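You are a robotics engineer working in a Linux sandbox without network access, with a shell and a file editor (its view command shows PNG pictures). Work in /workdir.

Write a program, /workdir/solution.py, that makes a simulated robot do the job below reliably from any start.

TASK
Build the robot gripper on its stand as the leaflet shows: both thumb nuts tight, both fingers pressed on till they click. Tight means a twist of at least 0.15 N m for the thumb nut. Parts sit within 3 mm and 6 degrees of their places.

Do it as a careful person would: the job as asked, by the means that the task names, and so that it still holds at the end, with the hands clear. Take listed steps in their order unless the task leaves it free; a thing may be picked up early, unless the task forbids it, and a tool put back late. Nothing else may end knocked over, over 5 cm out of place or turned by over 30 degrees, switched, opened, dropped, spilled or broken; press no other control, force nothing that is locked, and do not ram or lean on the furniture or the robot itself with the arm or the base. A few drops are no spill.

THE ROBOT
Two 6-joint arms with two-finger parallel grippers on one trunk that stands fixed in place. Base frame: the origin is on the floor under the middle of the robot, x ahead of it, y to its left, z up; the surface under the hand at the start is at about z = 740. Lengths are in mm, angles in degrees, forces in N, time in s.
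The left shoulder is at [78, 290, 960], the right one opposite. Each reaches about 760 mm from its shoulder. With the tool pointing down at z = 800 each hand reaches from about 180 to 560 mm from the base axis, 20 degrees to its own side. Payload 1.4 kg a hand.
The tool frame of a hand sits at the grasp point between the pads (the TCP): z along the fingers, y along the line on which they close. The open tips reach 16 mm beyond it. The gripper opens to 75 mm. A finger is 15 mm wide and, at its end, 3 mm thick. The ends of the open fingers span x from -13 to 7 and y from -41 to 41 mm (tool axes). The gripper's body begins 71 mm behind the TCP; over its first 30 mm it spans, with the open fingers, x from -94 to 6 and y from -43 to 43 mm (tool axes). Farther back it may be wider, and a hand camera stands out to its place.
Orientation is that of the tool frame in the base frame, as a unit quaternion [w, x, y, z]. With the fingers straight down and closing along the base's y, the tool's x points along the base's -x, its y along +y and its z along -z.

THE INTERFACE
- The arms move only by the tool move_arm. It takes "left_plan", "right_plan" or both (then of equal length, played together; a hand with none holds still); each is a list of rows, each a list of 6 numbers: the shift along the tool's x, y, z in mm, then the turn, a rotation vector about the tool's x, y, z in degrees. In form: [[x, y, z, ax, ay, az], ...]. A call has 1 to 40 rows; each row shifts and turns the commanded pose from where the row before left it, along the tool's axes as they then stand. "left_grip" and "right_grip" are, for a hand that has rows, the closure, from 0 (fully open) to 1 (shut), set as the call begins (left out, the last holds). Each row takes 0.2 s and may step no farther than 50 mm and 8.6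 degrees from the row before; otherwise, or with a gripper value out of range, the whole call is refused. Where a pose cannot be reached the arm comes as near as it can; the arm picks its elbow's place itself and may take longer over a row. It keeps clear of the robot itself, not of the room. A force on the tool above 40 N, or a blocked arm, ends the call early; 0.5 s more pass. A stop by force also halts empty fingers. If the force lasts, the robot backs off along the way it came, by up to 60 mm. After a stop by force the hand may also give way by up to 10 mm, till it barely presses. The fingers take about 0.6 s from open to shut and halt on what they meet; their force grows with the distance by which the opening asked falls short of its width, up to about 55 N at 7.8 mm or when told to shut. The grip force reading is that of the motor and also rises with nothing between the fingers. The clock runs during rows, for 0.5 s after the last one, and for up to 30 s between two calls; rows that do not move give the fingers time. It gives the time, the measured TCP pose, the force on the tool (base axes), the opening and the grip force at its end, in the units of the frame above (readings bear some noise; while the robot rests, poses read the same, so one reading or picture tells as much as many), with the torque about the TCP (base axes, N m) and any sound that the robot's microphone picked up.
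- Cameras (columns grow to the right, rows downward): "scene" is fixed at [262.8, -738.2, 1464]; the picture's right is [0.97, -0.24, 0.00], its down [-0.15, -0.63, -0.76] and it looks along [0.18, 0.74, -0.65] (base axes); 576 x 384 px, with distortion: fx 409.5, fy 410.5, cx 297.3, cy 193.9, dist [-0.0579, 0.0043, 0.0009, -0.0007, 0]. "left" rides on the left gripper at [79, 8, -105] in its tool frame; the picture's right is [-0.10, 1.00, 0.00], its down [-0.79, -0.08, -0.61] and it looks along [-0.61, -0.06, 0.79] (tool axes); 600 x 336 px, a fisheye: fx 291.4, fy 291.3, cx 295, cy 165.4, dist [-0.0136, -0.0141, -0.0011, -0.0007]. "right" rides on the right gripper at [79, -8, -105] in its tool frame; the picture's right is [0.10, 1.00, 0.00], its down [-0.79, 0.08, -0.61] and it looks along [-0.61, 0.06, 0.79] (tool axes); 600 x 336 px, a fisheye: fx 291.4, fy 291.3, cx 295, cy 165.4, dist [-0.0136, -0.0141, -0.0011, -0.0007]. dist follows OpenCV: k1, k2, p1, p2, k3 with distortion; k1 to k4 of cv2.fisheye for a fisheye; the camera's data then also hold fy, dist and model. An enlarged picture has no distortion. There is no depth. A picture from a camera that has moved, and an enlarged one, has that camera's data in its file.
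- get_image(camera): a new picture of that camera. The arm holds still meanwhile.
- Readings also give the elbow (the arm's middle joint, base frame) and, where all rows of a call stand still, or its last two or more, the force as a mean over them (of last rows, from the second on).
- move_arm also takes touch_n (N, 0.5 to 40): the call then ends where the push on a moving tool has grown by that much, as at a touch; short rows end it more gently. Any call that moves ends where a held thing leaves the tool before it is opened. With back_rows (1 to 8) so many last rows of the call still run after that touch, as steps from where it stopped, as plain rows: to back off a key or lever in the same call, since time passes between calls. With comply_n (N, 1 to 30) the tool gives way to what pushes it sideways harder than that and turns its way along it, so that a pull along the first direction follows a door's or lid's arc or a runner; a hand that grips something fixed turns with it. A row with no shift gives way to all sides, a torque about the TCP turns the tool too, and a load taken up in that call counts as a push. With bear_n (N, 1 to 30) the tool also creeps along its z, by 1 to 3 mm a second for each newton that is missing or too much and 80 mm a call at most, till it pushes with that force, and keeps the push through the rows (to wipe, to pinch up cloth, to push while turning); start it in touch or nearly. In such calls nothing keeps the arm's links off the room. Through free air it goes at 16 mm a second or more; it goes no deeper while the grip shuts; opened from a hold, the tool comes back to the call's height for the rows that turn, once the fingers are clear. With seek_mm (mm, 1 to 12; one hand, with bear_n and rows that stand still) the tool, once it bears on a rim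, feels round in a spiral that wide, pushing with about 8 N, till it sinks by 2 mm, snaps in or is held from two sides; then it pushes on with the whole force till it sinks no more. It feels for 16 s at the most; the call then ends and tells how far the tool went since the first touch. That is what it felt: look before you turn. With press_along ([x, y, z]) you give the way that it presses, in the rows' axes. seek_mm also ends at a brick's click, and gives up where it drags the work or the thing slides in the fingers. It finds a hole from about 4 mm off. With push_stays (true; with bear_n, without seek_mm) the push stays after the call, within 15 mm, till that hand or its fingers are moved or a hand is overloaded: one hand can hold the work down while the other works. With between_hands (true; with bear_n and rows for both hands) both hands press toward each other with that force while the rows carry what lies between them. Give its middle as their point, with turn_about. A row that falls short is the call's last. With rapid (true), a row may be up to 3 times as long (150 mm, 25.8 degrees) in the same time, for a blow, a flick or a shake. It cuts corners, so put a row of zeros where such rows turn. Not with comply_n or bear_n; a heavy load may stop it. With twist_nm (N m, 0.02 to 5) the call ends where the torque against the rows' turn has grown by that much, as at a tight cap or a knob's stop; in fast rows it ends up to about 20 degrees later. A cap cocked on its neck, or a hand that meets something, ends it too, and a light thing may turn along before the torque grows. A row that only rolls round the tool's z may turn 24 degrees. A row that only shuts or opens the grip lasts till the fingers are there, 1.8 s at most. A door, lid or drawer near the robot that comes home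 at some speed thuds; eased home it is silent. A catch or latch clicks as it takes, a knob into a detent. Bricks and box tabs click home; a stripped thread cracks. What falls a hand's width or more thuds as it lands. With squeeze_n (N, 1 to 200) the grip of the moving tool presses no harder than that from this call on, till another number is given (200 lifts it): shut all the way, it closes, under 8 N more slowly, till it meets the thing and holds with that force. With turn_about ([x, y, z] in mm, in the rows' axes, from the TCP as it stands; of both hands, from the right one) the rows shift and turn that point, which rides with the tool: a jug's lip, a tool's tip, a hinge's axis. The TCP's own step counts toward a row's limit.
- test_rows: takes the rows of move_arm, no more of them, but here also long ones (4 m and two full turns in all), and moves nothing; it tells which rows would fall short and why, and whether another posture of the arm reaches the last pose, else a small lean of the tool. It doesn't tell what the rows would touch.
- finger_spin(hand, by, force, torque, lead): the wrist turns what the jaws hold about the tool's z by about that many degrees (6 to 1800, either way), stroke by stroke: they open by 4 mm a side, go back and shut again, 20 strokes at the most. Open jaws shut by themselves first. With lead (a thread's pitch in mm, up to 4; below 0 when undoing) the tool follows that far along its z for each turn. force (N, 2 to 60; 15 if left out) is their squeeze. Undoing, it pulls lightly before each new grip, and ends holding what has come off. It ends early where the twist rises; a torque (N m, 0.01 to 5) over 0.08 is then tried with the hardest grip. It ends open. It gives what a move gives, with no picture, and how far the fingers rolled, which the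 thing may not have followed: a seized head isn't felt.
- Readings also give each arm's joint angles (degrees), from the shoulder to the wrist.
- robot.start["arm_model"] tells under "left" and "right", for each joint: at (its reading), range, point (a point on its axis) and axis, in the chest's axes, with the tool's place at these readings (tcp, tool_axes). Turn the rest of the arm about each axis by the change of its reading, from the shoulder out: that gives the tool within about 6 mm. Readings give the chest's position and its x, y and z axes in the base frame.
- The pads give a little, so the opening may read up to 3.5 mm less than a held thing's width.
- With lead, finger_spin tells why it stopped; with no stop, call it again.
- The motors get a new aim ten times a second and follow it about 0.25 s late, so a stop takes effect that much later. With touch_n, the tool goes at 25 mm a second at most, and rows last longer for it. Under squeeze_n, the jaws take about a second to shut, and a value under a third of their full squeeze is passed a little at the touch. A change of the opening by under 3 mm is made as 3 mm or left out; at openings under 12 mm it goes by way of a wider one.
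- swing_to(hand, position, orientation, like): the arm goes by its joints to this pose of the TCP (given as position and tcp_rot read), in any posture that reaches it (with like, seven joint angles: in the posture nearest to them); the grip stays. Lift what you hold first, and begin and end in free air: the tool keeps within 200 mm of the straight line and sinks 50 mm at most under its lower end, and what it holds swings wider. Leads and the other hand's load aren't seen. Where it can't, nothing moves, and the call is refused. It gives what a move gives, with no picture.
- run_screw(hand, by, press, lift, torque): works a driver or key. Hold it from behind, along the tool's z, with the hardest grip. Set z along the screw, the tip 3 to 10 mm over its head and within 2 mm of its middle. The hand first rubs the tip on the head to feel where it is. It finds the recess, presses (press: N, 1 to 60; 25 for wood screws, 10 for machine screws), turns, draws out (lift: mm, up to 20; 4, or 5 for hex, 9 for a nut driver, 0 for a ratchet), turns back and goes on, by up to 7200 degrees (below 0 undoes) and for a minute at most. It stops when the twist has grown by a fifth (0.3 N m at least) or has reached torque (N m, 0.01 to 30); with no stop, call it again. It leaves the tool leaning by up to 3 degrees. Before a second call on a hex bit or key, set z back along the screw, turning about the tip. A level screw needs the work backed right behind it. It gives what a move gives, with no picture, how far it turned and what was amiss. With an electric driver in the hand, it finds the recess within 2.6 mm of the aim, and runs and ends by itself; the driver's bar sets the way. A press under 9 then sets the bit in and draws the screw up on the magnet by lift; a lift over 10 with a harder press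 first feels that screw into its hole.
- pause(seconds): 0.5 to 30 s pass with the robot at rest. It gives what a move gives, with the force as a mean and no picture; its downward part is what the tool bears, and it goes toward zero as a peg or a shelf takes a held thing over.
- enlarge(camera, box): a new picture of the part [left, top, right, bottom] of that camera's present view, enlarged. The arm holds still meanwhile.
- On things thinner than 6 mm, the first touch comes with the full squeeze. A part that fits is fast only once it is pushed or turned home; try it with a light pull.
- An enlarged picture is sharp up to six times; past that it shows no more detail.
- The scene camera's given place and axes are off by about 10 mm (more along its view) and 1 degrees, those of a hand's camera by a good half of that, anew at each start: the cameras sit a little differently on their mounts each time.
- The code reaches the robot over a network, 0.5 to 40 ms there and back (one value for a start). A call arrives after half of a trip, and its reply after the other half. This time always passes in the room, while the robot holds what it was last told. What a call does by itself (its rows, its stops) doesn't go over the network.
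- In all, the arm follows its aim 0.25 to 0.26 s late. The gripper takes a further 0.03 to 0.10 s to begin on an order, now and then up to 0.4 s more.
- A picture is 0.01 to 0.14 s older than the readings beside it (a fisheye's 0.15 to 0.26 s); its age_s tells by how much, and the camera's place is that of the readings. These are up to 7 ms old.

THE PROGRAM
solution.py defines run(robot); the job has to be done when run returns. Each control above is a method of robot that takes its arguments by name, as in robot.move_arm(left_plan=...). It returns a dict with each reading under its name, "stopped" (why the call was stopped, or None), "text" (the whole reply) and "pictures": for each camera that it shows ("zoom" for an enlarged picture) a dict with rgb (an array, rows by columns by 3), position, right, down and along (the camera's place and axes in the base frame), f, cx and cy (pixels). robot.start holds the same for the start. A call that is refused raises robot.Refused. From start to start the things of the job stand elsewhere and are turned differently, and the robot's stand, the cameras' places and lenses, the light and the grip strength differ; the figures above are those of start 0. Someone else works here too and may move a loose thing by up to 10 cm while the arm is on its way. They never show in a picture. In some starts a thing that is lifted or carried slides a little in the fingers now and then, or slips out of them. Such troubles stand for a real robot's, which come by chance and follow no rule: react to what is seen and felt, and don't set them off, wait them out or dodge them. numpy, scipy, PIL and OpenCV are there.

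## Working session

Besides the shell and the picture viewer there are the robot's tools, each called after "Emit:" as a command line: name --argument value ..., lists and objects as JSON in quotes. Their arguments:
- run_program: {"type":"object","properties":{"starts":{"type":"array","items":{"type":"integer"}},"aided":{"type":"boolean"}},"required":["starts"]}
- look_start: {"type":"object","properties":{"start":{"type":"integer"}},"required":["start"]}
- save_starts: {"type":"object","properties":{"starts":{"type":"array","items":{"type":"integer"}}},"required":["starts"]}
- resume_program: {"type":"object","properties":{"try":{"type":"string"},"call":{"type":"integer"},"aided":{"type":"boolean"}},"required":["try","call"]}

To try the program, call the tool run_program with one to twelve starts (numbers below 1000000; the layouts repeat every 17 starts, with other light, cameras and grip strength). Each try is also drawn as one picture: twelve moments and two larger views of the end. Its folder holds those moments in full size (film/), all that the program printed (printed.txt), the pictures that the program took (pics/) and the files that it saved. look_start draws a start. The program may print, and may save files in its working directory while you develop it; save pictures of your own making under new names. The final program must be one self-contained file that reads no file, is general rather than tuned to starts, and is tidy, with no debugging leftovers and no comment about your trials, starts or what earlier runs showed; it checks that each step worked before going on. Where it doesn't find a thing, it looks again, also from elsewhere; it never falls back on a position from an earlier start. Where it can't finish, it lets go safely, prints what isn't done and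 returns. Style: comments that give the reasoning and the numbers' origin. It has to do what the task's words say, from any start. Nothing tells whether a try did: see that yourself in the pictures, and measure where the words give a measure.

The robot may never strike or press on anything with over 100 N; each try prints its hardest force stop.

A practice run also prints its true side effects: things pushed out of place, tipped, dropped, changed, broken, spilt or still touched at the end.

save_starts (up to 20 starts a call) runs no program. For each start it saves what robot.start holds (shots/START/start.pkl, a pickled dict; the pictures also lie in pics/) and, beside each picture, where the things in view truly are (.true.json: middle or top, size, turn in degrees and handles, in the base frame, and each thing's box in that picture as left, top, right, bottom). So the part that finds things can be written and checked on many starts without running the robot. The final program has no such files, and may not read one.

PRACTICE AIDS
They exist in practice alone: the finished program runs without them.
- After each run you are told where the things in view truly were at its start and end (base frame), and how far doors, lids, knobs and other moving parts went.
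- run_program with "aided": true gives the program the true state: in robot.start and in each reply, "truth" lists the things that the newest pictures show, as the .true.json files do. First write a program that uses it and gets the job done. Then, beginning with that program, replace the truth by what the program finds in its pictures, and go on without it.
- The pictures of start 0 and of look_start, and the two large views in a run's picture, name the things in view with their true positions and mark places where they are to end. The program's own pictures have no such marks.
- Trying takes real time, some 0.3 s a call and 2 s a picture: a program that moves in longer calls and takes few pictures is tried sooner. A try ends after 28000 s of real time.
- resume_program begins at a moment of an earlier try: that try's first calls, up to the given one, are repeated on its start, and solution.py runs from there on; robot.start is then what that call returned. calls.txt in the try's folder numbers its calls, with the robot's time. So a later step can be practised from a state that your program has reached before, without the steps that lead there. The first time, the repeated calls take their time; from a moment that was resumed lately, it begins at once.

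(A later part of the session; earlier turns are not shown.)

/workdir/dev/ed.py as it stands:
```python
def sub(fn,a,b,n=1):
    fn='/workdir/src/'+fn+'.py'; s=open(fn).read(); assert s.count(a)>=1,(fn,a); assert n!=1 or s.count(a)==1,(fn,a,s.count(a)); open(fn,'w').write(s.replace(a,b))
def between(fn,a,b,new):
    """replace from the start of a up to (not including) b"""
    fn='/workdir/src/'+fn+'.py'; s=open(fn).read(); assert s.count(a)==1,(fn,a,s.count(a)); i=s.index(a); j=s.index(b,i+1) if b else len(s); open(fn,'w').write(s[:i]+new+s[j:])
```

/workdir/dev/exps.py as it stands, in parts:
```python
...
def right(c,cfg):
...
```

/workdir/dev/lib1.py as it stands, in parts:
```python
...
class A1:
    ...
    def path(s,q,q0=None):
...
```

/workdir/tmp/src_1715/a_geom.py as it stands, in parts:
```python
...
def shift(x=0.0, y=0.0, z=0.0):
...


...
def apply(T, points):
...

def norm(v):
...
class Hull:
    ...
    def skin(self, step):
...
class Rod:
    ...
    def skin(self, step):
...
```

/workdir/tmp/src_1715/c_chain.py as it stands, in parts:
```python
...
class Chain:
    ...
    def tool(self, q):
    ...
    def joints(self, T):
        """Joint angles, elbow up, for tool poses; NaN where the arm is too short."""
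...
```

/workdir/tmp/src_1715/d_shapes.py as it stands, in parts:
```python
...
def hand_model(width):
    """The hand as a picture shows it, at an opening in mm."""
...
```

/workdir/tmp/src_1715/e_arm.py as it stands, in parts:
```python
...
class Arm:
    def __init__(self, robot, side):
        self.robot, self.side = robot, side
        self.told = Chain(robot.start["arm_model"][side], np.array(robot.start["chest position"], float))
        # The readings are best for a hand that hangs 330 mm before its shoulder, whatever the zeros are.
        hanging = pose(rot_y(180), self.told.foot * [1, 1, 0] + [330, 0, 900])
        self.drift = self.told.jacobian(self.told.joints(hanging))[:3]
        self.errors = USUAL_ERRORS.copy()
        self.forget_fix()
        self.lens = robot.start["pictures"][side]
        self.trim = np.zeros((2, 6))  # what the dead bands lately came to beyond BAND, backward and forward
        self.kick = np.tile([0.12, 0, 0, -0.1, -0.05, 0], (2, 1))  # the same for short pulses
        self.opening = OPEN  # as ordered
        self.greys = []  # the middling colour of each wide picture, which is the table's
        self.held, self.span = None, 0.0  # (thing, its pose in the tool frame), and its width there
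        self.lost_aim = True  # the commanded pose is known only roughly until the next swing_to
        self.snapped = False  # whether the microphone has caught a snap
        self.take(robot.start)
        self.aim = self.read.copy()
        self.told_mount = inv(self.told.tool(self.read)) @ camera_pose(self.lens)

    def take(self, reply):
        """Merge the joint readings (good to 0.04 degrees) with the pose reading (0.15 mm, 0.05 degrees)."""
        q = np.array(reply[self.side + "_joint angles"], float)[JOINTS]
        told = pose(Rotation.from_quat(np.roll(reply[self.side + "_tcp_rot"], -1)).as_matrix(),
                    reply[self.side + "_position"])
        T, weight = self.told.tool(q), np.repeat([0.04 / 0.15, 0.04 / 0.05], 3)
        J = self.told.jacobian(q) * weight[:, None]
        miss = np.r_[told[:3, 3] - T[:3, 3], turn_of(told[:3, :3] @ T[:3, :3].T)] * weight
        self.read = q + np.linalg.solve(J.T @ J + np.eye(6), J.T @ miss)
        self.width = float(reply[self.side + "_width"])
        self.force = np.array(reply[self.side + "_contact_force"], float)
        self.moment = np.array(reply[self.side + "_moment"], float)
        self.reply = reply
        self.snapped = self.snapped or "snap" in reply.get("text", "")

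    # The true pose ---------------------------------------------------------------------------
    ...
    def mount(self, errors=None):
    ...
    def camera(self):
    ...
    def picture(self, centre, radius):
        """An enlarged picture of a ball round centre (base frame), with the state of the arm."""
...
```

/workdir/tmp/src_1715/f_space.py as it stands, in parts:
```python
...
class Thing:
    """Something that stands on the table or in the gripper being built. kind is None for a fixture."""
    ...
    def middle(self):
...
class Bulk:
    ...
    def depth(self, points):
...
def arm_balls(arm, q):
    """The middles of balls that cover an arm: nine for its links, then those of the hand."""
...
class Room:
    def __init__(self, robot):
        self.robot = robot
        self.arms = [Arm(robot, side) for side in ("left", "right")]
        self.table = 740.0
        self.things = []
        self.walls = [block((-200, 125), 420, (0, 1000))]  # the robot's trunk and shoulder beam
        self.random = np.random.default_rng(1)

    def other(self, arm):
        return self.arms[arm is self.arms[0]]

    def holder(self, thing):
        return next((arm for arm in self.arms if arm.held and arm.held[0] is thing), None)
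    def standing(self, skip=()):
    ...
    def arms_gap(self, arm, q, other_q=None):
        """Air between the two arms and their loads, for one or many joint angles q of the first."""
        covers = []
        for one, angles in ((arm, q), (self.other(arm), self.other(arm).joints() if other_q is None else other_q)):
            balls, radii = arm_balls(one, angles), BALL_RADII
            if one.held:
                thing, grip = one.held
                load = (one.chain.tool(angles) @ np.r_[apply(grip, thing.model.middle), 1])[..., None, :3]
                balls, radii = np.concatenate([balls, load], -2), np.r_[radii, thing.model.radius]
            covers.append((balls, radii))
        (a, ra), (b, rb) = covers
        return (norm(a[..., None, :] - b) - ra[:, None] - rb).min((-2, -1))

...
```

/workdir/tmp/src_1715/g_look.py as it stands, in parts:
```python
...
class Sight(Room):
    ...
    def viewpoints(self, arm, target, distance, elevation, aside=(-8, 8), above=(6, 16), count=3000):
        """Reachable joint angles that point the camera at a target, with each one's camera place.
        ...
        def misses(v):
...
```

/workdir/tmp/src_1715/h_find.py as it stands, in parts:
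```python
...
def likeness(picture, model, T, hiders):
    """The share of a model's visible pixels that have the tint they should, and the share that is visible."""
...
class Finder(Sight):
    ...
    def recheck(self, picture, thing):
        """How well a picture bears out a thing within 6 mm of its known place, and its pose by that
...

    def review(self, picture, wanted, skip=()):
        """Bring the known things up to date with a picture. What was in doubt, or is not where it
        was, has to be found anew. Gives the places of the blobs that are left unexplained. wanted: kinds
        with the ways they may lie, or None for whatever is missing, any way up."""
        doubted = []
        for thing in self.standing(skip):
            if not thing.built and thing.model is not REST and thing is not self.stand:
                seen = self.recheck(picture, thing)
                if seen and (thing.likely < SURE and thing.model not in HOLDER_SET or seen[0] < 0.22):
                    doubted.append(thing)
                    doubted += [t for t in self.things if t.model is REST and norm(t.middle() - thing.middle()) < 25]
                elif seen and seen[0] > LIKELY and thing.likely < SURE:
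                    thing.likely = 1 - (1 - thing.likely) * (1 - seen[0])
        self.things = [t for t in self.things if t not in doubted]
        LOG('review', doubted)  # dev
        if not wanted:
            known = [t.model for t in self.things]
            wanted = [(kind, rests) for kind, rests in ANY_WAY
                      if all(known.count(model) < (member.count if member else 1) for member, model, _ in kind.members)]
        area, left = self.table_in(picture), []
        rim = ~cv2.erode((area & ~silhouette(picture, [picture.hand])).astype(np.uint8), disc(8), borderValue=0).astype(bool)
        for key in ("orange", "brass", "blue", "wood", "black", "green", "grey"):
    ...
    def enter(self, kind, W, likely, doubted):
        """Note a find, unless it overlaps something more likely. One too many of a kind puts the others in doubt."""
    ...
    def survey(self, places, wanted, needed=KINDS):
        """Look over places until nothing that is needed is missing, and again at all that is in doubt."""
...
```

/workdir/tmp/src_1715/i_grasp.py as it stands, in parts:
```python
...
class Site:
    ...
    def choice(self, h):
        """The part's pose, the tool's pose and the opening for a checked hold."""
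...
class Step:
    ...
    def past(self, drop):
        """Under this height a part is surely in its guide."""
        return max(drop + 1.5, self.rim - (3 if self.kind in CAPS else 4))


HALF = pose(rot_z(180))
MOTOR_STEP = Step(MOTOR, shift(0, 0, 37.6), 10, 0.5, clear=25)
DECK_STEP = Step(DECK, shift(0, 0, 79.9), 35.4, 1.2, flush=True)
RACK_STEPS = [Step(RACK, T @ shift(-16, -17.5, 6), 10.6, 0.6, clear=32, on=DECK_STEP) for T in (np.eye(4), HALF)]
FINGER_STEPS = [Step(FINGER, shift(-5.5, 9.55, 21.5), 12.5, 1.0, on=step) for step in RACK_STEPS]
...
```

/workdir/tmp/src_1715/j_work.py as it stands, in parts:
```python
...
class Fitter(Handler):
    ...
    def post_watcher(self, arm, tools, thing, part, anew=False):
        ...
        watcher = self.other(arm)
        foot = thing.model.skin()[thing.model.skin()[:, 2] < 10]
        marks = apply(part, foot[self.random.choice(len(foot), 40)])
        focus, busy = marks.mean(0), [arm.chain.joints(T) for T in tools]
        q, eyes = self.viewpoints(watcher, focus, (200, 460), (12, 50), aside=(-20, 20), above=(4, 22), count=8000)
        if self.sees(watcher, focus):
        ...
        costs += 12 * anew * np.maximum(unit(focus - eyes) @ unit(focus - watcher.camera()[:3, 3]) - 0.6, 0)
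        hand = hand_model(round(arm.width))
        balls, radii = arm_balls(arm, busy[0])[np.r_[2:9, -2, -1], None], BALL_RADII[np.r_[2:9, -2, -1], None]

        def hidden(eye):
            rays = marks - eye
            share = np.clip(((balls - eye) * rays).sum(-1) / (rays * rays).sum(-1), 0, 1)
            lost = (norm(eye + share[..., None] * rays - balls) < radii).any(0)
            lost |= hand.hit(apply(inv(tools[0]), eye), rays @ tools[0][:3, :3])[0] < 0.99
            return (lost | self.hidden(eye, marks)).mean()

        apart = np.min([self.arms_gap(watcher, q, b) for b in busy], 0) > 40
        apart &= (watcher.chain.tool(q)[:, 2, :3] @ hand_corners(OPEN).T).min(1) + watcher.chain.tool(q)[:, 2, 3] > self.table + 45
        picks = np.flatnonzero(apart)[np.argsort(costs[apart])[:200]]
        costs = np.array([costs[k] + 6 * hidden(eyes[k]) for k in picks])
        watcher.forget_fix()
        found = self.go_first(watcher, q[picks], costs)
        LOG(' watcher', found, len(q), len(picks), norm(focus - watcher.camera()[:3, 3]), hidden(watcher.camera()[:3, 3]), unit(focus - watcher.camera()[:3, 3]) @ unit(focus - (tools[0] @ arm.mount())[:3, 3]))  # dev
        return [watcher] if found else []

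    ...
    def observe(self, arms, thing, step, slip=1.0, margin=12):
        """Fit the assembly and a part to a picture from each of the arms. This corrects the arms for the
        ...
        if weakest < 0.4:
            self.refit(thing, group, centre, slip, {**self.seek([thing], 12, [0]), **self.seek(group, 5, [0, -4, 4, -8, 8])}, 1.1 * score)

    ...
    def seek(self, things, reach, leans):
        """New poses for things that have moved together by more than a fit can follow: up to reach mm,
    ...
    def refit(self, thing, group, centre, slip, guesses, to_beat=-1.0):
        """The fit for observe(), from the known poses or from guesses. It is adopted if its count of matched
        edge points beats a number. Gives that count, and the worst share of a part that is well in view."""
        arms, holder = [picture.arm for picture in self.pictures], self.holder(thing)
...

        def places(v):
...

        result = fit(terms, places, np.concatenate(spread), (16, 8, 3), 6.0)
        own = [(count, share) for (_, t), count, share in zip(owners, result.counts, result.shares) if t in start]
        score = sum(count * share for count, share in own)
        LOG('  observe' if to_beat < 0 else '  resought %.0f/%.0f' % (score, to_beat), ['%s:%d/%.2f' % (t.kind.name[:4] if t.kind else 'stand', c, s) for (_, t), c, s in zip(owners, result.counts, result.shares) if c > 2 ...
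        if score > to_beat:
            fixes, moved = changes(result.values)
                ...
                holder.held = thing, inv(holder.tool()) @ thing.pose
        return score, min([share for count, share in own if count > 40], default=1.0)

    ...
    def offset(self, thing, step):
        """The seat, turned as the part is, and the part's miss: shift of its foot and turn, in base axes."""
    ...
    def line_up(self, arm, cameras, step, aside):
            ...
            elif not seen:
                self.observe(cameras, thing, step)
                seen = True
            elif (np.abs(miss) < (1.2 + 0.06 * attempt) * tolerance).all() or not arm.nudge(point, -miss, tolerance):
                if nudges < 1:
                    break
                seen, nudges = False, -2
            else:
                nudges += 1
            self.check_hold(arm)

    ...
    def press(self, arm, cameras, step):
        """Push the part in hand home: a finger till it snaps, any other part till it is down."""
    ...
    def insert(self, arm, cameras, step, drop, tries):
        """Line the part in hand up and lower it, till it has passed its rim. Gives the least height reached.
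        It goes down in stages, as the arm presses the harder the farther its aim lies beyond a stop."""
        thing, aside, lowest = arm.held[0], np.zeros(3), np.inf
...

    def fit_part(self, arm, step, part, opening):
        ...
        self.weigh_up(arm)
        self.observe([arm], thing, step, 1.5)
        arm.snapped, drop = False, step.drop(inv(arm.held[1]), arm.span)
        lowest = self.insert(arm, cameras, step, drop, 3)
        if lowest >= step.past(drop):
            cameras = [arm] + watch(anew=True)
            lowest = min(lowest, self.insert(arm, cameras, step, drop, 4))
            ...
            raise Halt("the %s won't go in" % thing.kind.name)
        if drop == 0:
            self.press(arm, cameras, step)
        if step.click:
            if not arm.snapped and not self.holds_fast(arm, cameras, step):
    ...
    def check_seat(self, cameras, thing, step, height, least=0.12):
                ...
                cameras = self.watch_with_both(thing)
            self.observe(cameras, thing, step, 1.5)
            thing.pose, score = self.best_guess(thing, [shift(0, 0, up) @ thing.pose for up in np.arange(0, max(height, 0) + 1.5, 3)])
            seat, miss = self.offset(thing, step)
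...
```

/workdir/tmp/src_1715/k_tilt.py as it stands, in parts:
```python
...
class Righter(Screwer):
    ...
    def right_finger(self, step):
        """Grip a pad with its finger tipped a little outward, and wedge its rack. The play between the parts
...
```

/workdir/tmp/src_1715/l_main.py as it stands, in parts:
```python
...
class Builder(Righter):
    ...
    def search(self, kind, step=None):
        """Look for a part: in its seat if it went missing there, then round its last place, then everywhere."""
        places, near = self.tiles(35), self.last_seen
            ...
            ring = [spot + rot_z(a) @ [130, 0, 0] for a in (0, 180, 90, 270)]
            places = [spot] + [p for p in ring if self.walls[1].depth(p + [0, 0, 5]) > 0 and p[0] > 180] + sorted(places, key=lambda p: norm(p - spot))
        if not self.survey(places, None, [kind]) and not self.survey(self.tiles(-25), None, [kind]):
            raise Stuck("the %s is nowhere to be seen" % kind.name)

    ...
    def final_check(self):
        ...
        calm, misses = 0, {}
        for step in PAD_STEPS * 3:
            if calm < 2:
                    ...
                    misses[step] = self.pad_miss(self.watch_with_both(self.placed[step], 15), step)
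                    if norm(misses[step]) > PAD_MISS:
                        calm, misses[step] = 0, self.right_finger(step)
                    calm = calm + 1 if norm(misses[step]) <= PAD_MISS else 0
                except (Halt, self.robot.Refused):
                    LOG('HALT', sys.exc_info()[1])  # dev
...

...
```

```bash
cd /workdir/dev; cat > /tmp/e.py <<'E'
from ed import *
# 1. both arms' readings
sub('e_arm','''        self.take(robot.start)
''','''        self.twin, self.reply = None, robot.start  # the other arm, and the answer to this one's last move
        self.note(robot.start)
''')
sub('e_arm','''    def take(self, reply):
        """Merge the joint''','''    def take(self, reply):
        """Note the answer to a move. It counts for both arms, since an idle one creeps by a few mm."""
        self.reply, self.snapped = reply, self.snapped or "snap" in reply["text"]
        self.note(reply)
        self.twin.note(reply)

    def note(self, reply):
        """Merge the joint''')
sub('e_arm','''        self.force = np.array(reply[self.side + "_contact_force"], float)
        self.moment = np.array(reply[self.side + "_moment"], float)
        self.reply = reply
        self.snapped = self.snapped or "snap" in reply.get("text", "")
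''','''        self.force = np.array(reply[self.side + "_contact_force"], float)  # dev
        self.moment = np.array(reply[self.side + "_moment"], float)  # dev
''')
sub('f_space','''        self.arms = [Arm(robot, side) for side in ("left", "right")]
''','''        self.arms = left, right = [Arm(robot, "left"), Arm(robot, "right")]
        left.twin, right.twin = right, left
''')
sub('f_space','''    def other(self, arm):
        return self.arms[arm is self.arms[0]]

''','')
for m in ('f_space','g_look','j_work'):
    sub(m,'self.other(arm)','arm.twin',0)
# 2. watcher
between('j_work','        foot = thing.model.skin()[thing.model.skin()[:, 2] < 10]','        q, eyes = self.viewpoints(watcher','''        skin = thing.model.skin()
        marks = apply(part, np.vstack([self.random.choice(points, 30) for points in (skin[skin[:, 2] < 10], skin)]))
        focus, busy = marks[:30].mean(0), [arm.chain.joints(T) for T in tools]
''')
between('j_work','        hand = hand_model(round(arm.width))\n','        apart = np.min(','''        balls, radii = arm_balls(arm, busy[0])[np.r_[2:9, -2, -1], None], BALL_RADII[np.r_[2:9, -2, -1], None]

        def hidden(tool):
            """The share of the marks that the working arm, the watcher's own jaws or things would hide."""
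            eye = (tool @ watcher.mount())[:3, 3]
            rays = marks - eye
            share = np.clip(((balls - eye) * rays).sum(-1) / (rays * rays).sum(-1), 0, 1)
            lost = (norm(eye + share[..., None] * rays - balls) < radii).any(0)
            for hand, T in ((arm, tools[0]), (watcher, tool)):
                lost |= hand_model(round(hand.width)).hit(apply(inv(T), eye), rays @ T[:3, :3])[0] < 0.99
            return (lost | self.hidden(eye, marks)).mean()

''')
sub('j_work','costs[k] + 6 * hidden(eyes[k]) for k in picks','costs[k] + 9 * hidden(watcher.chain.tool(q[k])) for k in picks')
sub('j_work',"hidden(watcher.camera()[:3, 3]), unit","hidden(watcher.tool()), unit")
sub('j_work','''        self.observe([arm], thing, step, 1.5)
''','''        self.observe(cameras, thing, step, 1.5)
''')
between('j_work','        own = [(count, share) for (_, t)','        if score > to_beat:','''        # Each view counts by the root of its size, as it is the small far one that tells the depth.
        own = [(count, share, likeness(*term[:2], T, term[2])[0]) for (_, t), term, T, count, share
               in zip(owners, terms, places(result.values), result.counts, result.shares) if t in start]
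        score = sum(np.sqrt(count) * max(share * tinted - 0.15, 0) for count, share, tinted in own)
        LOG('  observe %.1f' % score if to_beat < 0 else '  resought %.1f/%.1f' % (score, to_beat), ['%s:%d/%.2f' % (t.kind.name[:4] if t.kind else 'stand', c, s) for (_, t), c, s in zip(owners, result.counts, result.shares) if c > 25 or t is thing], result.values[6 * n:6 * n + 6 + 6 * bool(group)].round(1), result.values[-3:].round(1))  # dev
''')
sub('j_work','return score, min([share for count, share in own if count > 40], default=1.0)','return score, min([share for count, share, _ in own if count > 15], default=1.0)')
sub('j_work','''It is adopted if its count of matched
        edge points beats a number. Gives that count, and the worst share of a part that is well in view."""''','''It is adopted if its score beats
        a number. Gives that score, and the worst share of matched edge points of a part in view."""''')
sub('j_work','self.refit(thing, group, centre, slip, {**self.seek([thing], 12, [0]), **self.seek(group, 5, [0, -4, 4, -8, 8])}, 1.1 * score)',
'''guesses = {**self.seek([thing], 12, [0]), **self.seek(group, 5, [0, -4, 4, -8, 8])}
            self.refit(thing, group, centre, slip, guesses, 1.1 * score)''')
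sub('j_work','''            self.observe(cameras, thing, step)
            seat, miss = self.offset(thing, step)
            LOG(' down', miss)  # dev
            lowest = min(lowest, miss[2])
            if lowest < step.past(drop):
                return lowest
''','''            self.observe(cameras, thing, step)
            LOG(' down', self.offset(thing, step)[1])  # dev
            if drop == 0 and self.offset(thing, step)[1][2] < step.past(drop):
                self.press(arm, cameras, step)
            seat, miss = self.offset(thing, step)
            lowest = min(lowest, miss[2])
            if lowest < step.home(drop):
                return lowest
''')
sub('j_work','''"""Line the part in hand up and lower it, till it has passed its rim. Gives''','''"""Line the part in hand up and lower it, till it is as far in as a hand takes it. Gives''')
sub('j_work','''Gives the least height reached.
        It goes down in stages, as the arm presses the harder the farther its aim lies beyond a stop."""''','''Gives the least
        height reached. It goes in stages, as the arm presses the harder the farther its aim lies beyond a stop."""''')
sub('j_work','        if lowest >= step.past(drop):\n','        if lowest >= step.home(drop):\n',0)
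sub('j_work','''        if drop == 0:
            self.press(arm, cameras, step)
        if step.click:''','''        if step.click:''')
sub('i_grasp','''        return max(drop + 1.5, self.rim - (3 if self.kind in CAPS else 4))
''','''        return max(drop + 1.5, self.rim - (3 if self.kind in CAPS else 4))

    def home(self, drop):
        """Under this height the hand has done its part. A finger's click is checked by itself."""
        return self.past(drop) if drop or self.click else min(self.past(drop), 2.5)
''')
# 3. final check
sub('l_main','PAD_STEPS * 3','PAD_STEPS * 4')
sub('l_main','''                    if norm(misses[step]) > PAD_MISS:
                        calm, misses[step] = 0, self.right_finger(step)
                    calm = calm + 1 if norm(misses[step]) <= PAD_MISS else 0
''','''                    calm += 1
                    if norm(misses[step]) > PAD_MISS:
                        calm, misses[step] = 0, self.right_finger(step)
''')
# 4.
sub('i_grasp','shift(-16, -17.5, 6)','shift(-16.5, -17.5, 6)')
E
python /tmp/e.py 2>&1 || PYTHONPATH=$PYTHONPATH:. python /tmp/e.py; grep -n "other(" ../src/*.py *.py | head
```

```text
Traceback (most recent call last):
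  File "/tmp/e.py", line 1, in <module>
    from ed import *
ModuleNotFoundError: No module named 'ed'
wt.py:10:w=c.other(arm)
```

```bash
cd /workdir; grep -nE 'review|blob|HALT|Stuck|plan' runs/051_start129/log.txt | grep -vE "review \[\]" | cut -c1-220 | awk 'NR<=45 || /mast|holder|HALT|Stuck/' | head -110
```

```text
2:  33   55.1   blob orange [344. -32.] [[finger 0.71]]
3:  33   55.1   blob brass [281.  41.] [[pinion 0.33] [thumb nut 0.36]]
4:  33   55.1   blob brass [ 295. -157.] [[thumb nut 0.66]]
5:  33   55.1   blob blue [324. 108.] [[capacitor 0.78]]
6:  33   55.1   blob black [302. 257.] []
7:  33   55.1   blob black [351. 232.] [[finger pad 0.25]]
8:  33   55.1   blob black [325. 253.] []
9:  33   55.1   blob black [409. -34.] []
10:  33   55.1   blob grey [305. 251.] [[shell 0.26] [deck 0.38] [rack 0.22] [rest 0.21]]
11:  33   55.1   blob grey [409.  86.] []
12:  33   55.1   blob grey [430.  16.] []
13:  33   55.1   blob grey [196. -73.] [[rack 0.31]]
14:  33   55.1   blob grey [284.  40.] []
15:  33   55.1   blob grey [329. 121.] []
16:  35   59.3 review [deck@[319, 277, 748]/0.32]
17:  35   59.3   blob brass [189. 166.] []
18:  35   59.3   blob brass [183. 371.] []
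19:  35   59.3   blob wood [189. 208.] []
20:  35   59.3   blob wood [183. 371.] []
21:  35   59.3   blob black [190. 237.] []
22:  35   59.3   blob black [183. 368.] []
23:  35   59.3   blob black [321. 325.] [[finger pad 0.34]]
24:  35   59.3   blob black [295. 281.] []
25:  35   59.3   blob black [341. 241.] []
26:  35   59.3   blob grey [320. 290.] [[shell 0.33] [deck 0.82] [rest 0.49]]
27:  35   59.3   blob grey [196. 282.] []
28:  35   59.3   blob grey [406. 135.] []
29:  35   59.3   blob grey [329. 122.] []
31:  37   65.0   blob brass [293. 568.] []
32:  37   65.0   blob wood [292. 567.] []
33:  37   65.0   blob black [292. 567.] []
34:  37   65.0   blob grey [323. 554.] []
35:  37   65.0   blob grey [298. 582.] []
36:  37   65.0   blob grey [335. 606.] []
37:  37   65.0   blob grey [349. 572.] []
39:  39   67.8   blob brass [352. 558.] []
40:  39   67.8   blob wood [351. 557.] []
41:  39   67.8   blob black [351. 557.] []
42:  39   67.8   blob grey [439. 559.] []
44:  41   71.5   blob orange [494. 555.] []
45:  41   71.5   blob wood [498. 555.] []
46:  41   71.5   blob grey [553. 554.] [[shell 0.38]]
47:  41   71.5   blob grey [866. 406.] [[shell 0.26] [rest 0.30]]
48:  41   71.5   blob grey [570. 338.] []
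50:  43   75.4   blob orange [559. 189.] []
57:  43   75.4   blob wood [571.  80.] [[holder 0.27]]
67:  45   79.2   blob wood [560. 118.] [[holder 0.31]]
82:  47   83.5   blob wood [556. 144.] [[holder 0.60]]
95:  49   87.5 review [mast@[551, 117, 775]/0.51]
667: 217  393.0   blob grey [409.  -7.] [[mast 0.30] [mast 0.33]]
686: 221  399.5   blob grey [299. 351.] [[mast 0.35] [mast 0.34]]
692: 223  402.0   blob grey [473. 545.] [[mast 0.24]]
705: 229  410.7   blob grey [570.  76.] [[mast 0.32] [mast 0.28]]
707: 229  410.7   blob grey [428. 118.] [[mast 0.44] [mast 0.27]]
711: 231  413.4   blob grey [426. 108.] [[mast 0.34] [mast 0.24]]
713: 231  413.4   blob grey [ 509. -228.] [[mast 0.37]]
714: 231  413.4   blob grey [558. -43.] [[mast 0.49] [mast 0.31]]
716: 233  416.4 review [mast@[495, -232, 746]/0.32]
723: 235  419.0   blob grey [558. -43.] [[mast 0.36] [mast 0.34]]
724: 235  419.0   blob grey [660. 173.] [[mast 0.21]]
726: 235  419.0   blob grey [578. 139.] [[mast 0.29]]
732: 237  421.8   blob grey [404. -57.] [[mast 0.38] [mast 0.31]]
736: 237  421.8   blob grey [372. 538.] [[mast 0.27]]
753: 241  428.4   blob grey [ 287. -422.] [[mast 0.44]]
755: 241  428.4   blob grey [ 404. -643.] [[mast 0.29] [mast 0.30]]
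1006: 448  652.8 HALT the deck slipped from the jaws
1598:1051 1452.6 HALT no grip fits the mast as it seems to lie
1605:1053 1457.9   blob grey [ 371. -629.] [[mast 0.29] [mast 0.27]]
1609:1055 1459.9   blob grey [ 435. -668.] [[mast 0.37] [mast 0.45]]
1614:1057 1463.6 review [mast@[380, -646, 775]/0.38]
1639:1061 1470.3   blob grey [ 447. -641.] [[mast 0.46]]
1642:1063 1473.0 review [mast@[449, -637, 746]/0.39]
1646:1063 1473.0   blob grey [ 455. -659.] [[mast 0.21]]
1650:1065 1475.7   blob grey [ 396. -644.] [[mast 0.37]]
1655:1067 1478.2 plan mast@[371, -653, 746]/0.72 19.01 [[r [ 401. -652.] 14 0 0.75] [r [ 340. -370.] 14 0 1.75] [r [ 340. -370.] 14 40 3.39] [r seat 14 50 2.87]]
1657:1070 1482.5 HALT the mast is not where it was
1668:1072 1485.0   blob grey [ 458. -711.] [[mast 0.54]]
1675:1074 1487.2   blob grey [ 440. -665.] [[mast 0.22]]
1683:1076 1490.0   blob grey [ 317. -673.] [[mast 0.21]]
1702:1080 1495.1   blob grey [ 445. -721.] [[mast 0.23]]
1703:1080 1495.1   blob grey [ 337. -669.] [[mast 0.26]]
1718:1086 1503.0   blob grey [ 659. -641.] [[mast 0.45]]
1721:1086 1503.0   blob grey [ 655. -239.] [[mast 0.28]]
1750:    raise Stuck("no grip brings the %s to its place" % thing.kind.name)
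1751:i_grasp.Stuck: no grip brings the mast to its place
```

```bash
cd /workdir; grep -n "slipped from the jaws" runs/*/log.txt | cut -c1-120; echo; grep -c "slipped$" runs/0[45]*/log.txt | grep -v ":0"; ls runs | wc -l; for d in runs/04[0-9]* runs/05*; do echo -n "$d:$(grep -c checkpoint $d/log.txt) "; done
```

```text
runs/042_start110/log.txt:522: 358  482.4 HALT the rack slipped from the jaws
runs/045_start105/log.txt:387: 263  376.9 HALT the deck slipped from the jaws
runs/045_start105/log.txt:606: 460  616.3 HALT the rack slipped from the jaws
runs/050_start120/log.txt:186:  84  161.2 HALT the motor slipped from the jaws
runs/050_start120/log.txt:376: 240  344.5 HALT the shell slipped from the jaws
runs/051_start125/log.txt:442: 289  349.3 HALT the shell slipped from the jaws
runs/051_start129/log.txt:1006: 448  652.8 HALT the deck slipped from the jaws

runs/045_start104/log.txt:1
runs/045_start108/log.txt:4
runs/045_start111/log.txt:1
runs/050_start114/log.txt:2
runs/050_start116/log.txt:1
runs/050_start120/log.txt:2
runs/050_start123/log.txt:1
runs/050_start124/log.txt:1
runs/050_start126/log.txt:1
runs/051_start121/log.txt:1
runs/051_start122/log.txt:1
runs/051_start125/log.txt:3
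runs/051_start127/log.txt:1
runs/051_start129/log.txt:1
runs/051_start132/log.txt:2
runs/051_start143/log.txt:1
106
runs/040_start25:5 runs/041_start25:2 runs/042_start103:19 runs/042_start106:16 runs/042_start107:10 runs/042_start110:19 runs/043_start110:0 runs/044_start102:11 runs/044_start109:7 runs/044_start113:16 runs/044_start115:17 runs/044_start117:15 runs/045_start104:19 runs/045_start105:19 runs/045_start108:19 runs/045_start111:19 runs/045_start112:19 runs/046_start112:0 runs/047_start112:1 runs/048_start112:0 runs/049_start112:0 runs/050_start114:19 runs/050_start116:19 runs/050_start118:19 runs/050_start119:11 runs/050_start120:19 runs/050_start123:19 runs/050_start124:19 runs/050_start126:10 runs/051_start121:19 runs/051_start122:19 runs/051_start125:19 runs/051_start127:4 runs/051_start128:19 runs/051_start129:18 runs/051_start130:19 runs/051_start132:19 runs/051_start136:19 runs/051_start143:19 
```

```bash
cd /workdir; for p in 042_start110:522 045_start105:387 045_start105:606 050_start120:186 050_start120:376 051_start125:442 051_start129:1006; do r=${p%:*}; n=${p#*:}; echo "== $p"; sed -n "$((n-9)),$((n+22))p" runs/$r/log.txt | grep -vE "blob.*\[\]$|nudge|review \[\]" | cut -c1-170 | head -16; done
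```

```text
== 042_start110:522
 351  469.9   guesses [0.58]
 351  469.9 SEATED rack [ 0.22  0.45  0.12  0.14 -0.22  0.01] 0.58
 351  469.9 checkpoint 7 cpu 78.99
 351  469.9 plan rack@[203, 375, 756]/0.62 13.65 [[l [203. 375.] 16 20 3.52] [l [340. 190.] 16 20 0.73] [l [340. 190.] 8 30 0.44] [l seat 8 30 0.46]]
 354  475.6  hover 0.68 [ 0.39 -1.42  1.94  0.15  0.24  0.16]
 356  477.6  at grip 0.55 [ 1.22 -0.4   1.03  0.33  0.78 -0.01]
 357  480.5  shut 15.30 16.00 32.00
 358  482.4 STOP move_arm stopped in row 6 (left hand): the held thing left the tool; the commanded pose is now the measured one
 358  482.4 TEXT [stopped in row 6 (left hand): the held thing left the tool; the commanded pose is now the measured one]
 358  482.4 HALT the rack slipped from the jaws
 362  486.1   blob grey [264. 406.] [[rack 0.59]]
 362  486.1   blob grey [154. 443.] [[rack 0.21]]
 364  489.0 review [rack@[213, 379, 756]/0.50]
 364  489.0   blob grey [163. 359.] [[rack 0.26]]
 364  489.0   blob grey [212. 378.] [[rack 0.64]]
 364  489.0 plan rack@[212, 379, 756]/0.77 13.65 [[l [212. 379.] 16 40 2.54] [l [340. 190.] 16 40 1.50] [l [340. 190.] 8 20 0.30] [l seat 8 20 0.81]]
== 045_start105:387
 257  362.7  locate 0 [265] 0.68 [-0.34 -0.98  0.35 -0.26  0.04 -0.04]
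 257  362.7  at grip [-1.4   0.51  0.18 -0.33 -0.16  0.16]
 258  365.2  shut 55.80 56.00 29.90
 260  366.9  in hand 0.63 [-0.06 -0.06  0.31 -0.02  0.12 -0.35] 55.80 
 260  366.9 plan deck@[410, 335, 748]/0.67 4.39 [[l seat 56 40 4.39]]
 261  370.6  watcher True 4057 200 294.37 0.17 -0.23
 262  376.2 STOP move_arm stopped in row 9 (left hand): the held thing left the tool; the commanded pose is now the measured one
 262  376.2 TEXT [stopped in row 9 (left hand): the held thing left the tool; the commanded pose is now the measured one]
 262  376.2 HALT the left arm met something on its way
 263  376.9 HALT the deck slipped from the jaws
 266  380.3   blob grey [430. 237.] [[deck 0.81]]
 266  380.3 plan deck@[437, 251, 748]/0.81 11.57 [[l [437. 251.] 56 0 0.00] [l [300. 260.] 56 0 0.00] [r [300. 260.] 56 40 1.69] [r seat 56 40 2.88]]
 269  384.1  locate 0 [448 136 137] 0.75 [ 0.13 -0.53 -0.14  0.06  0.32  0.  ]
 271  386.1  locate 0 [389] 0.67 [ 0.28 -0.78  0.24 -0.05  0.26 -0.1 ]
 271  386.1  at grip [-1.03  0.43  1.34 -0.21  0.25  0.44]
 272  388.6  shut 55.80 56.00 29.80
== 045_start105:606
 456  610.3  locate 0 [374] 0.64 [ 0.34 -0.06 -0.35  0.16  0.24  0.07]
 456  610.3  at grip [ 3.22  0.91 -1.44 -0.64  0.23  1.21]
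 458  611.7  locate 0 [356] 0.61 [ 0.34  0.01 -0.18  0.19  0.22  0.1 ]
 458  611.7  at grip [ 0.69  1.69 -0.08 -0.96 -0.21  0.31]
 459  614.3  shut 15.20 16.00 32.30
 460  616.3 STOP move_arm stopped in row 5 (left hand): the held thing left the tool; the commanded pose is now the measured one
 460  616.3 TEXT [stopped in row 5 (left hand): the held thing left the tool; the commanded pose is now the measured one]
 460  616.3 HALT the rack slipped from the jaws
 464  620.7   blob grey [289. 423.] [[rack 0.45]]
 466  623.8 review [rack@[292, 439, 746]/0.38]
== 050_start120:186
  78  146.4  locate 0 [184] 0.63 [ 0.89 -0.01 -0.07  0.17  0.16  0.15]
  78  146.4  at grip [-0.25 -0.17 -0.81  0.1   0.44 -0.14]
  79  149.1  shut 29.40 30.00 30.80
  81  150.8  in hand 0.56 [ 0.29 -0.04 -0.5   0.57  1.71  0.11] 29.40 
  81  150.8 plan motor@[250, -239, 768]/0.71 0.03 [[r seat 30 8 0.03]]
  82  157.1  watcher True 4141 200 327.71 0.00 0.13
  83  160.4 STOP move_arm stopped in row 5 (right hand): the held thing left the tool; the commanded pose is now the measured one
  83  160.4 TEXT [stopped in row 5 (right hand): the held thing left the tool; the commanded pose is now the measured one]
  83  160.4 HALT the right arm met something on its way
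  84  161.2 HALT the motor slipped from the jaws
  87  163.8   blob black [ 281. -233.] [[motor 0.76]]
  87  163.8 plan motor@[277, -228, 768]/0.76 0.99 [[l [ 277. -228.] 30 30 0.55] [l seat 30 30 0.44]]
  91  171.7  locate 0 [145] 0.57 [-0.08 -2.11 -1.33 -0.52  0.4  -0.73]
  93  173.8  locate 0 [114] 0.46 [-0.81 -0.31  0.5  -1.08  0.79 -0.27]
  93  173.8  at grip [-2.64  0.83  0.11 -0.21 -0.43  0.32]
  95  175.1  locate 0 [122] 0.48 [-0.01 -0.15  0.17 -1.    0.69 -0.34]
== 050_start120:376
 234  331.8  locate 0 [214] 0.85 [ 0.66 -0.95  0.28  0.01  0.11 -0.  ]
 234  331.8  at grip [-0.79  0.32  1.96 -0.08  0.02  0.31]
 235  334.4  shut 55.40 56.00 31.40
 237  336.3  in hand 0.86 [ 0.18 -0.02 -0.24 -0.28  0.15  0.25] 55.40 
 237  336.3 plan shell@[663, 236, 762]/0.73 1.35 [[l seat 56 40 1.35]]
 238  340.3  watcher True 4268 200 404.95 0.17 -0.13
 239  343.8 STOP move_arm stopped in row 7 (left hand): the held thing left the tool; the commanded pose is now the measured one
 239  343.8 TEXT [heard: thud stopped in row 7 (left hand): the held thing left the tool; the commanded pose is now the measured one]
 239  343.8 HALT the left arm met something on its way
 240  344.5 HALT the shell slipped from the jaws
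 243  348.9   blob grey [622. 349.] [[shell 0.61]]
 243  348.9   blob grey [831. 301.] [[shell 0.27]]
 245  351.4 review [shell@[605, 353, 767]/0.52]
 245  351.4   blob grey [636. 370.] [[shell 0.91]]
 245  351.4 plan shell@[635, 370, 767]/0.77 15.51 [[l [647. 350.] 3 40 1.80] [l [380. 170.] 3 50 1.80] [r [380. 170.] 56 30 0.44] [r seat 56 30 0.46]]
 248  358.0  locate 0 [226 225] 0.90 [ 0.02 -0.3   1.64  0.19  0.42 -0.47]
== 051_start125:442
 283  336.2  locate 0 [171] 0.68 [ 0.86 -0.97 -0.57 -0.21 -0.11 -0.02]
 283  336.2  at grip [ 0.45 -0.28  1.39 -0.08  0.21  0.13]
 284  339.0  shut 55.40 56.00 35.10
 286  340.7  in hand 0.68 [-0.11 -0.26  0.15  0.39 -0.05 -0.23] 55.40 
 286  340.7 plan shell@[318, 350, 762]/0.70 0.00 [[l seat 56 0 0.00]]
 287  345.0  watcher True 3874 200 364.46 0.10 -0.04
 288  348.6 STOP move_arm stopped in row 7 (left hand): the held thing left the tool; the commanded pose is now the measured one
 288  348.6 TEXT [stopped in row 7 (left hand): the held thing left the tool; the commanded pose is now the measured one]
 288  348.6 HALT the left arm met something on its way
 289  349.3 HALT the shell slipped from the jaws
 292  352.5   blob grey [372. 333.] [[shell 0.90]]
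 292  352.5 plan shell@[375, 333, 762]/0.76 0.40 [[l [375. 333.] 56 20 0.20] [l seat 56 20 0.20]]
 295  355.4  locate 0 [189] 0.89 [ 2.04  0.15 -0.32 -0.   -0.27  0.09]
 297  357.5  locate 0 [172] 0.79 [ 0.69  0.13 -0.64 -0.04 -0.36  0.08]
 297  357.5  at grip [ 0.19  1.23  0.29 -0.17 -0.08 -0.4 ]
 298  359.9  shut 55.40 56.00 35.10
== 051_start129:1006
 441  641.4 SEATED shell [-0.27 -0.27  0.46  0.08 -0.42  0.  ] 0.72
 441  641.4 checkpoint 4 cpu 141.48
 441  641.4 plan deck@[320, 278, 748]/0.88 4.29 [[l [320. 278.] 56 30 1.23] [l seat 56 30 3.06]]
 444  646.2  locate 0 [297] 0.62 [-1.12 -3.28  1.07  0.18  0.03 -0.15]
 446  648.3  locate 0 [277] 0.57 [-0.96 -1.23 -0.06 -0.02  0.23 -0.08]
 446  648.3  at grip [-1.15  1.16  0.68  0.33 -0.08 -0.1 ]
 447  650.7  shut 56.00 56.00 29.90
 448  652.8 STOP move_arm stopped in row 6 (left hand): the held thing left the tool; the commanded pose is now the measured one
 448  652.8 TEXT [stopped in row 6 (left hand): the held thing left the tool; the commanded pose is now the measured one]
 448  652.8 HALT the deck slipped from the jaws
 452  656.8   blob grey [320. 297.] [[deck 0.65]]
 454  659.2 review [deck@[325, 279, 748]/0.55]
 454  659.2   blob grey [321. 291.] [[deck 0.77]]
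 454  659.2 plan deck@[324, 278, 748]/0.85 6.79 [[l [324. 278.] 56 30 3.73] [l seat 56 30 3.06]]
 457  663.0  locate 0 [342 89 86] 0.65 [ 0.19 -2.98  0.94  0.06  0.06  0.04]
 459  665.1  locate 0 [254] 0.53 [-0.87 -0.5  -0.03  0.11  0.25 -0.19]
```

```bash
cd /workdir/dev; cat > /tmp/e.py <<'E'
import sys; sys.path.insert(0,'/workdir/dev')
from ed import *
between('h_find','    def review(self, picture, wanted, skip=()):','        if not wanted:','''    def slots(self):
        """The kinds that are laid out in the holder, with their poses there."""
        return [(kind, t.pose @ T) for t in self.things if t.model is HOLDER for kind, _, T in HELD_UP]

    def in_slot(self, thing):
        return any(thing.kind is kind and norm((thing.pose - W)[:3, 3]) < 8 for kind, W in self.slots())

    def weed_out(self, picture):
        """Check the known things against a picture. What was in doubt, or is not where it was, comes off the map
        and has to be found anew; gives those. The holder's wood is plainer to see than what stands in it."""
        doubted = []
        for thing in self.standing([self.stand]):
            seen = not thing.built and thing.model is not REST and self.recheck(picture, thing)
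            if seen and not self.in_slot(thing) and (seen[0] < 0.22 or thing.likely < SURE and thing.model is not HOLDER):
                doubted += [t for t in self.things if t is thing or (thing.model is HOLDER and self.in_slot(t))
                            or (t.model is REST and norm(t.middle() - thing.middle()) < 25)]
            elif seen and seen[0] > LIKELY and thing.likely < SURE:
                thing.likely = 1 - (1 - thing.likely) * (1 - seen[0])
        self.things = [t for t in self.things if t not in doubted]
        LOG('review', doubted)  # dev
        return doubted

    def review(self, picture, wanted):
        """Bring the map up to date with a picture. Gives the places of the blobs that are left unexplained.
        wanted: kinds with the ways they may lie, or None for whatever is missing, any way up."""
        doubted = self.weed_out(picture)
        for kind, W in self.slots():
            if not any(t.kind is kind and (t.built or t.likely >= SURE or self.in_slot(t)) for t in self.things):
                seen = self.recheck(picture, Thing(kind, W))
                LOG('  slot', kind.name, seen and seen[0])  # dev
                if seen and seen[0] > LIKELY:
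                    self.enter(kind, W, max(seen[0], SURE), doubted)
''')
sub('l_main','''        if not self.survey(places, None, [kind]) and''','''        places = [W[:3, 3] for own, W in self.slots() if own is kind] + places
        if not self.survey(places, None, [kind]) and''')
sub('l_main','''            places = [spot] + [p for p in ring if self.walls[1].depth(p + [0, 0, 5]) > 0 and p[0] > 180] + sorted(places, key=lambda p: norm(p - spot))
''','''            ring = [p for p in ring if self.walls[1].depth(p + [0, 0, 5]) > 0 and p[0] > 180]
            places = [spot] + ring + sorted(places, key=lambda p: norm(p - spot))
''')
sub('l_main','in its seat if it went missing there, then round its last place, then everywhere.','in its seat if it went missing there, in its slot, round its last place, then everywhere.')
E
python /tmp/e.py; grep -n "review(" ../src/*.py; cd /workdir; python -c "
import sys; sys.path[:0]=['src','dev']
import l_main"; echo '{"resume":null,"until":2}' > dev/cfg.json
```

```text
../src/h_find.py:221:    def review(self, picture, wanted):
../src/h_find.py:273:        with the other one; gives what review() does."""
../src/h_find.py:281:                return self.review(picture, wanted)
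```

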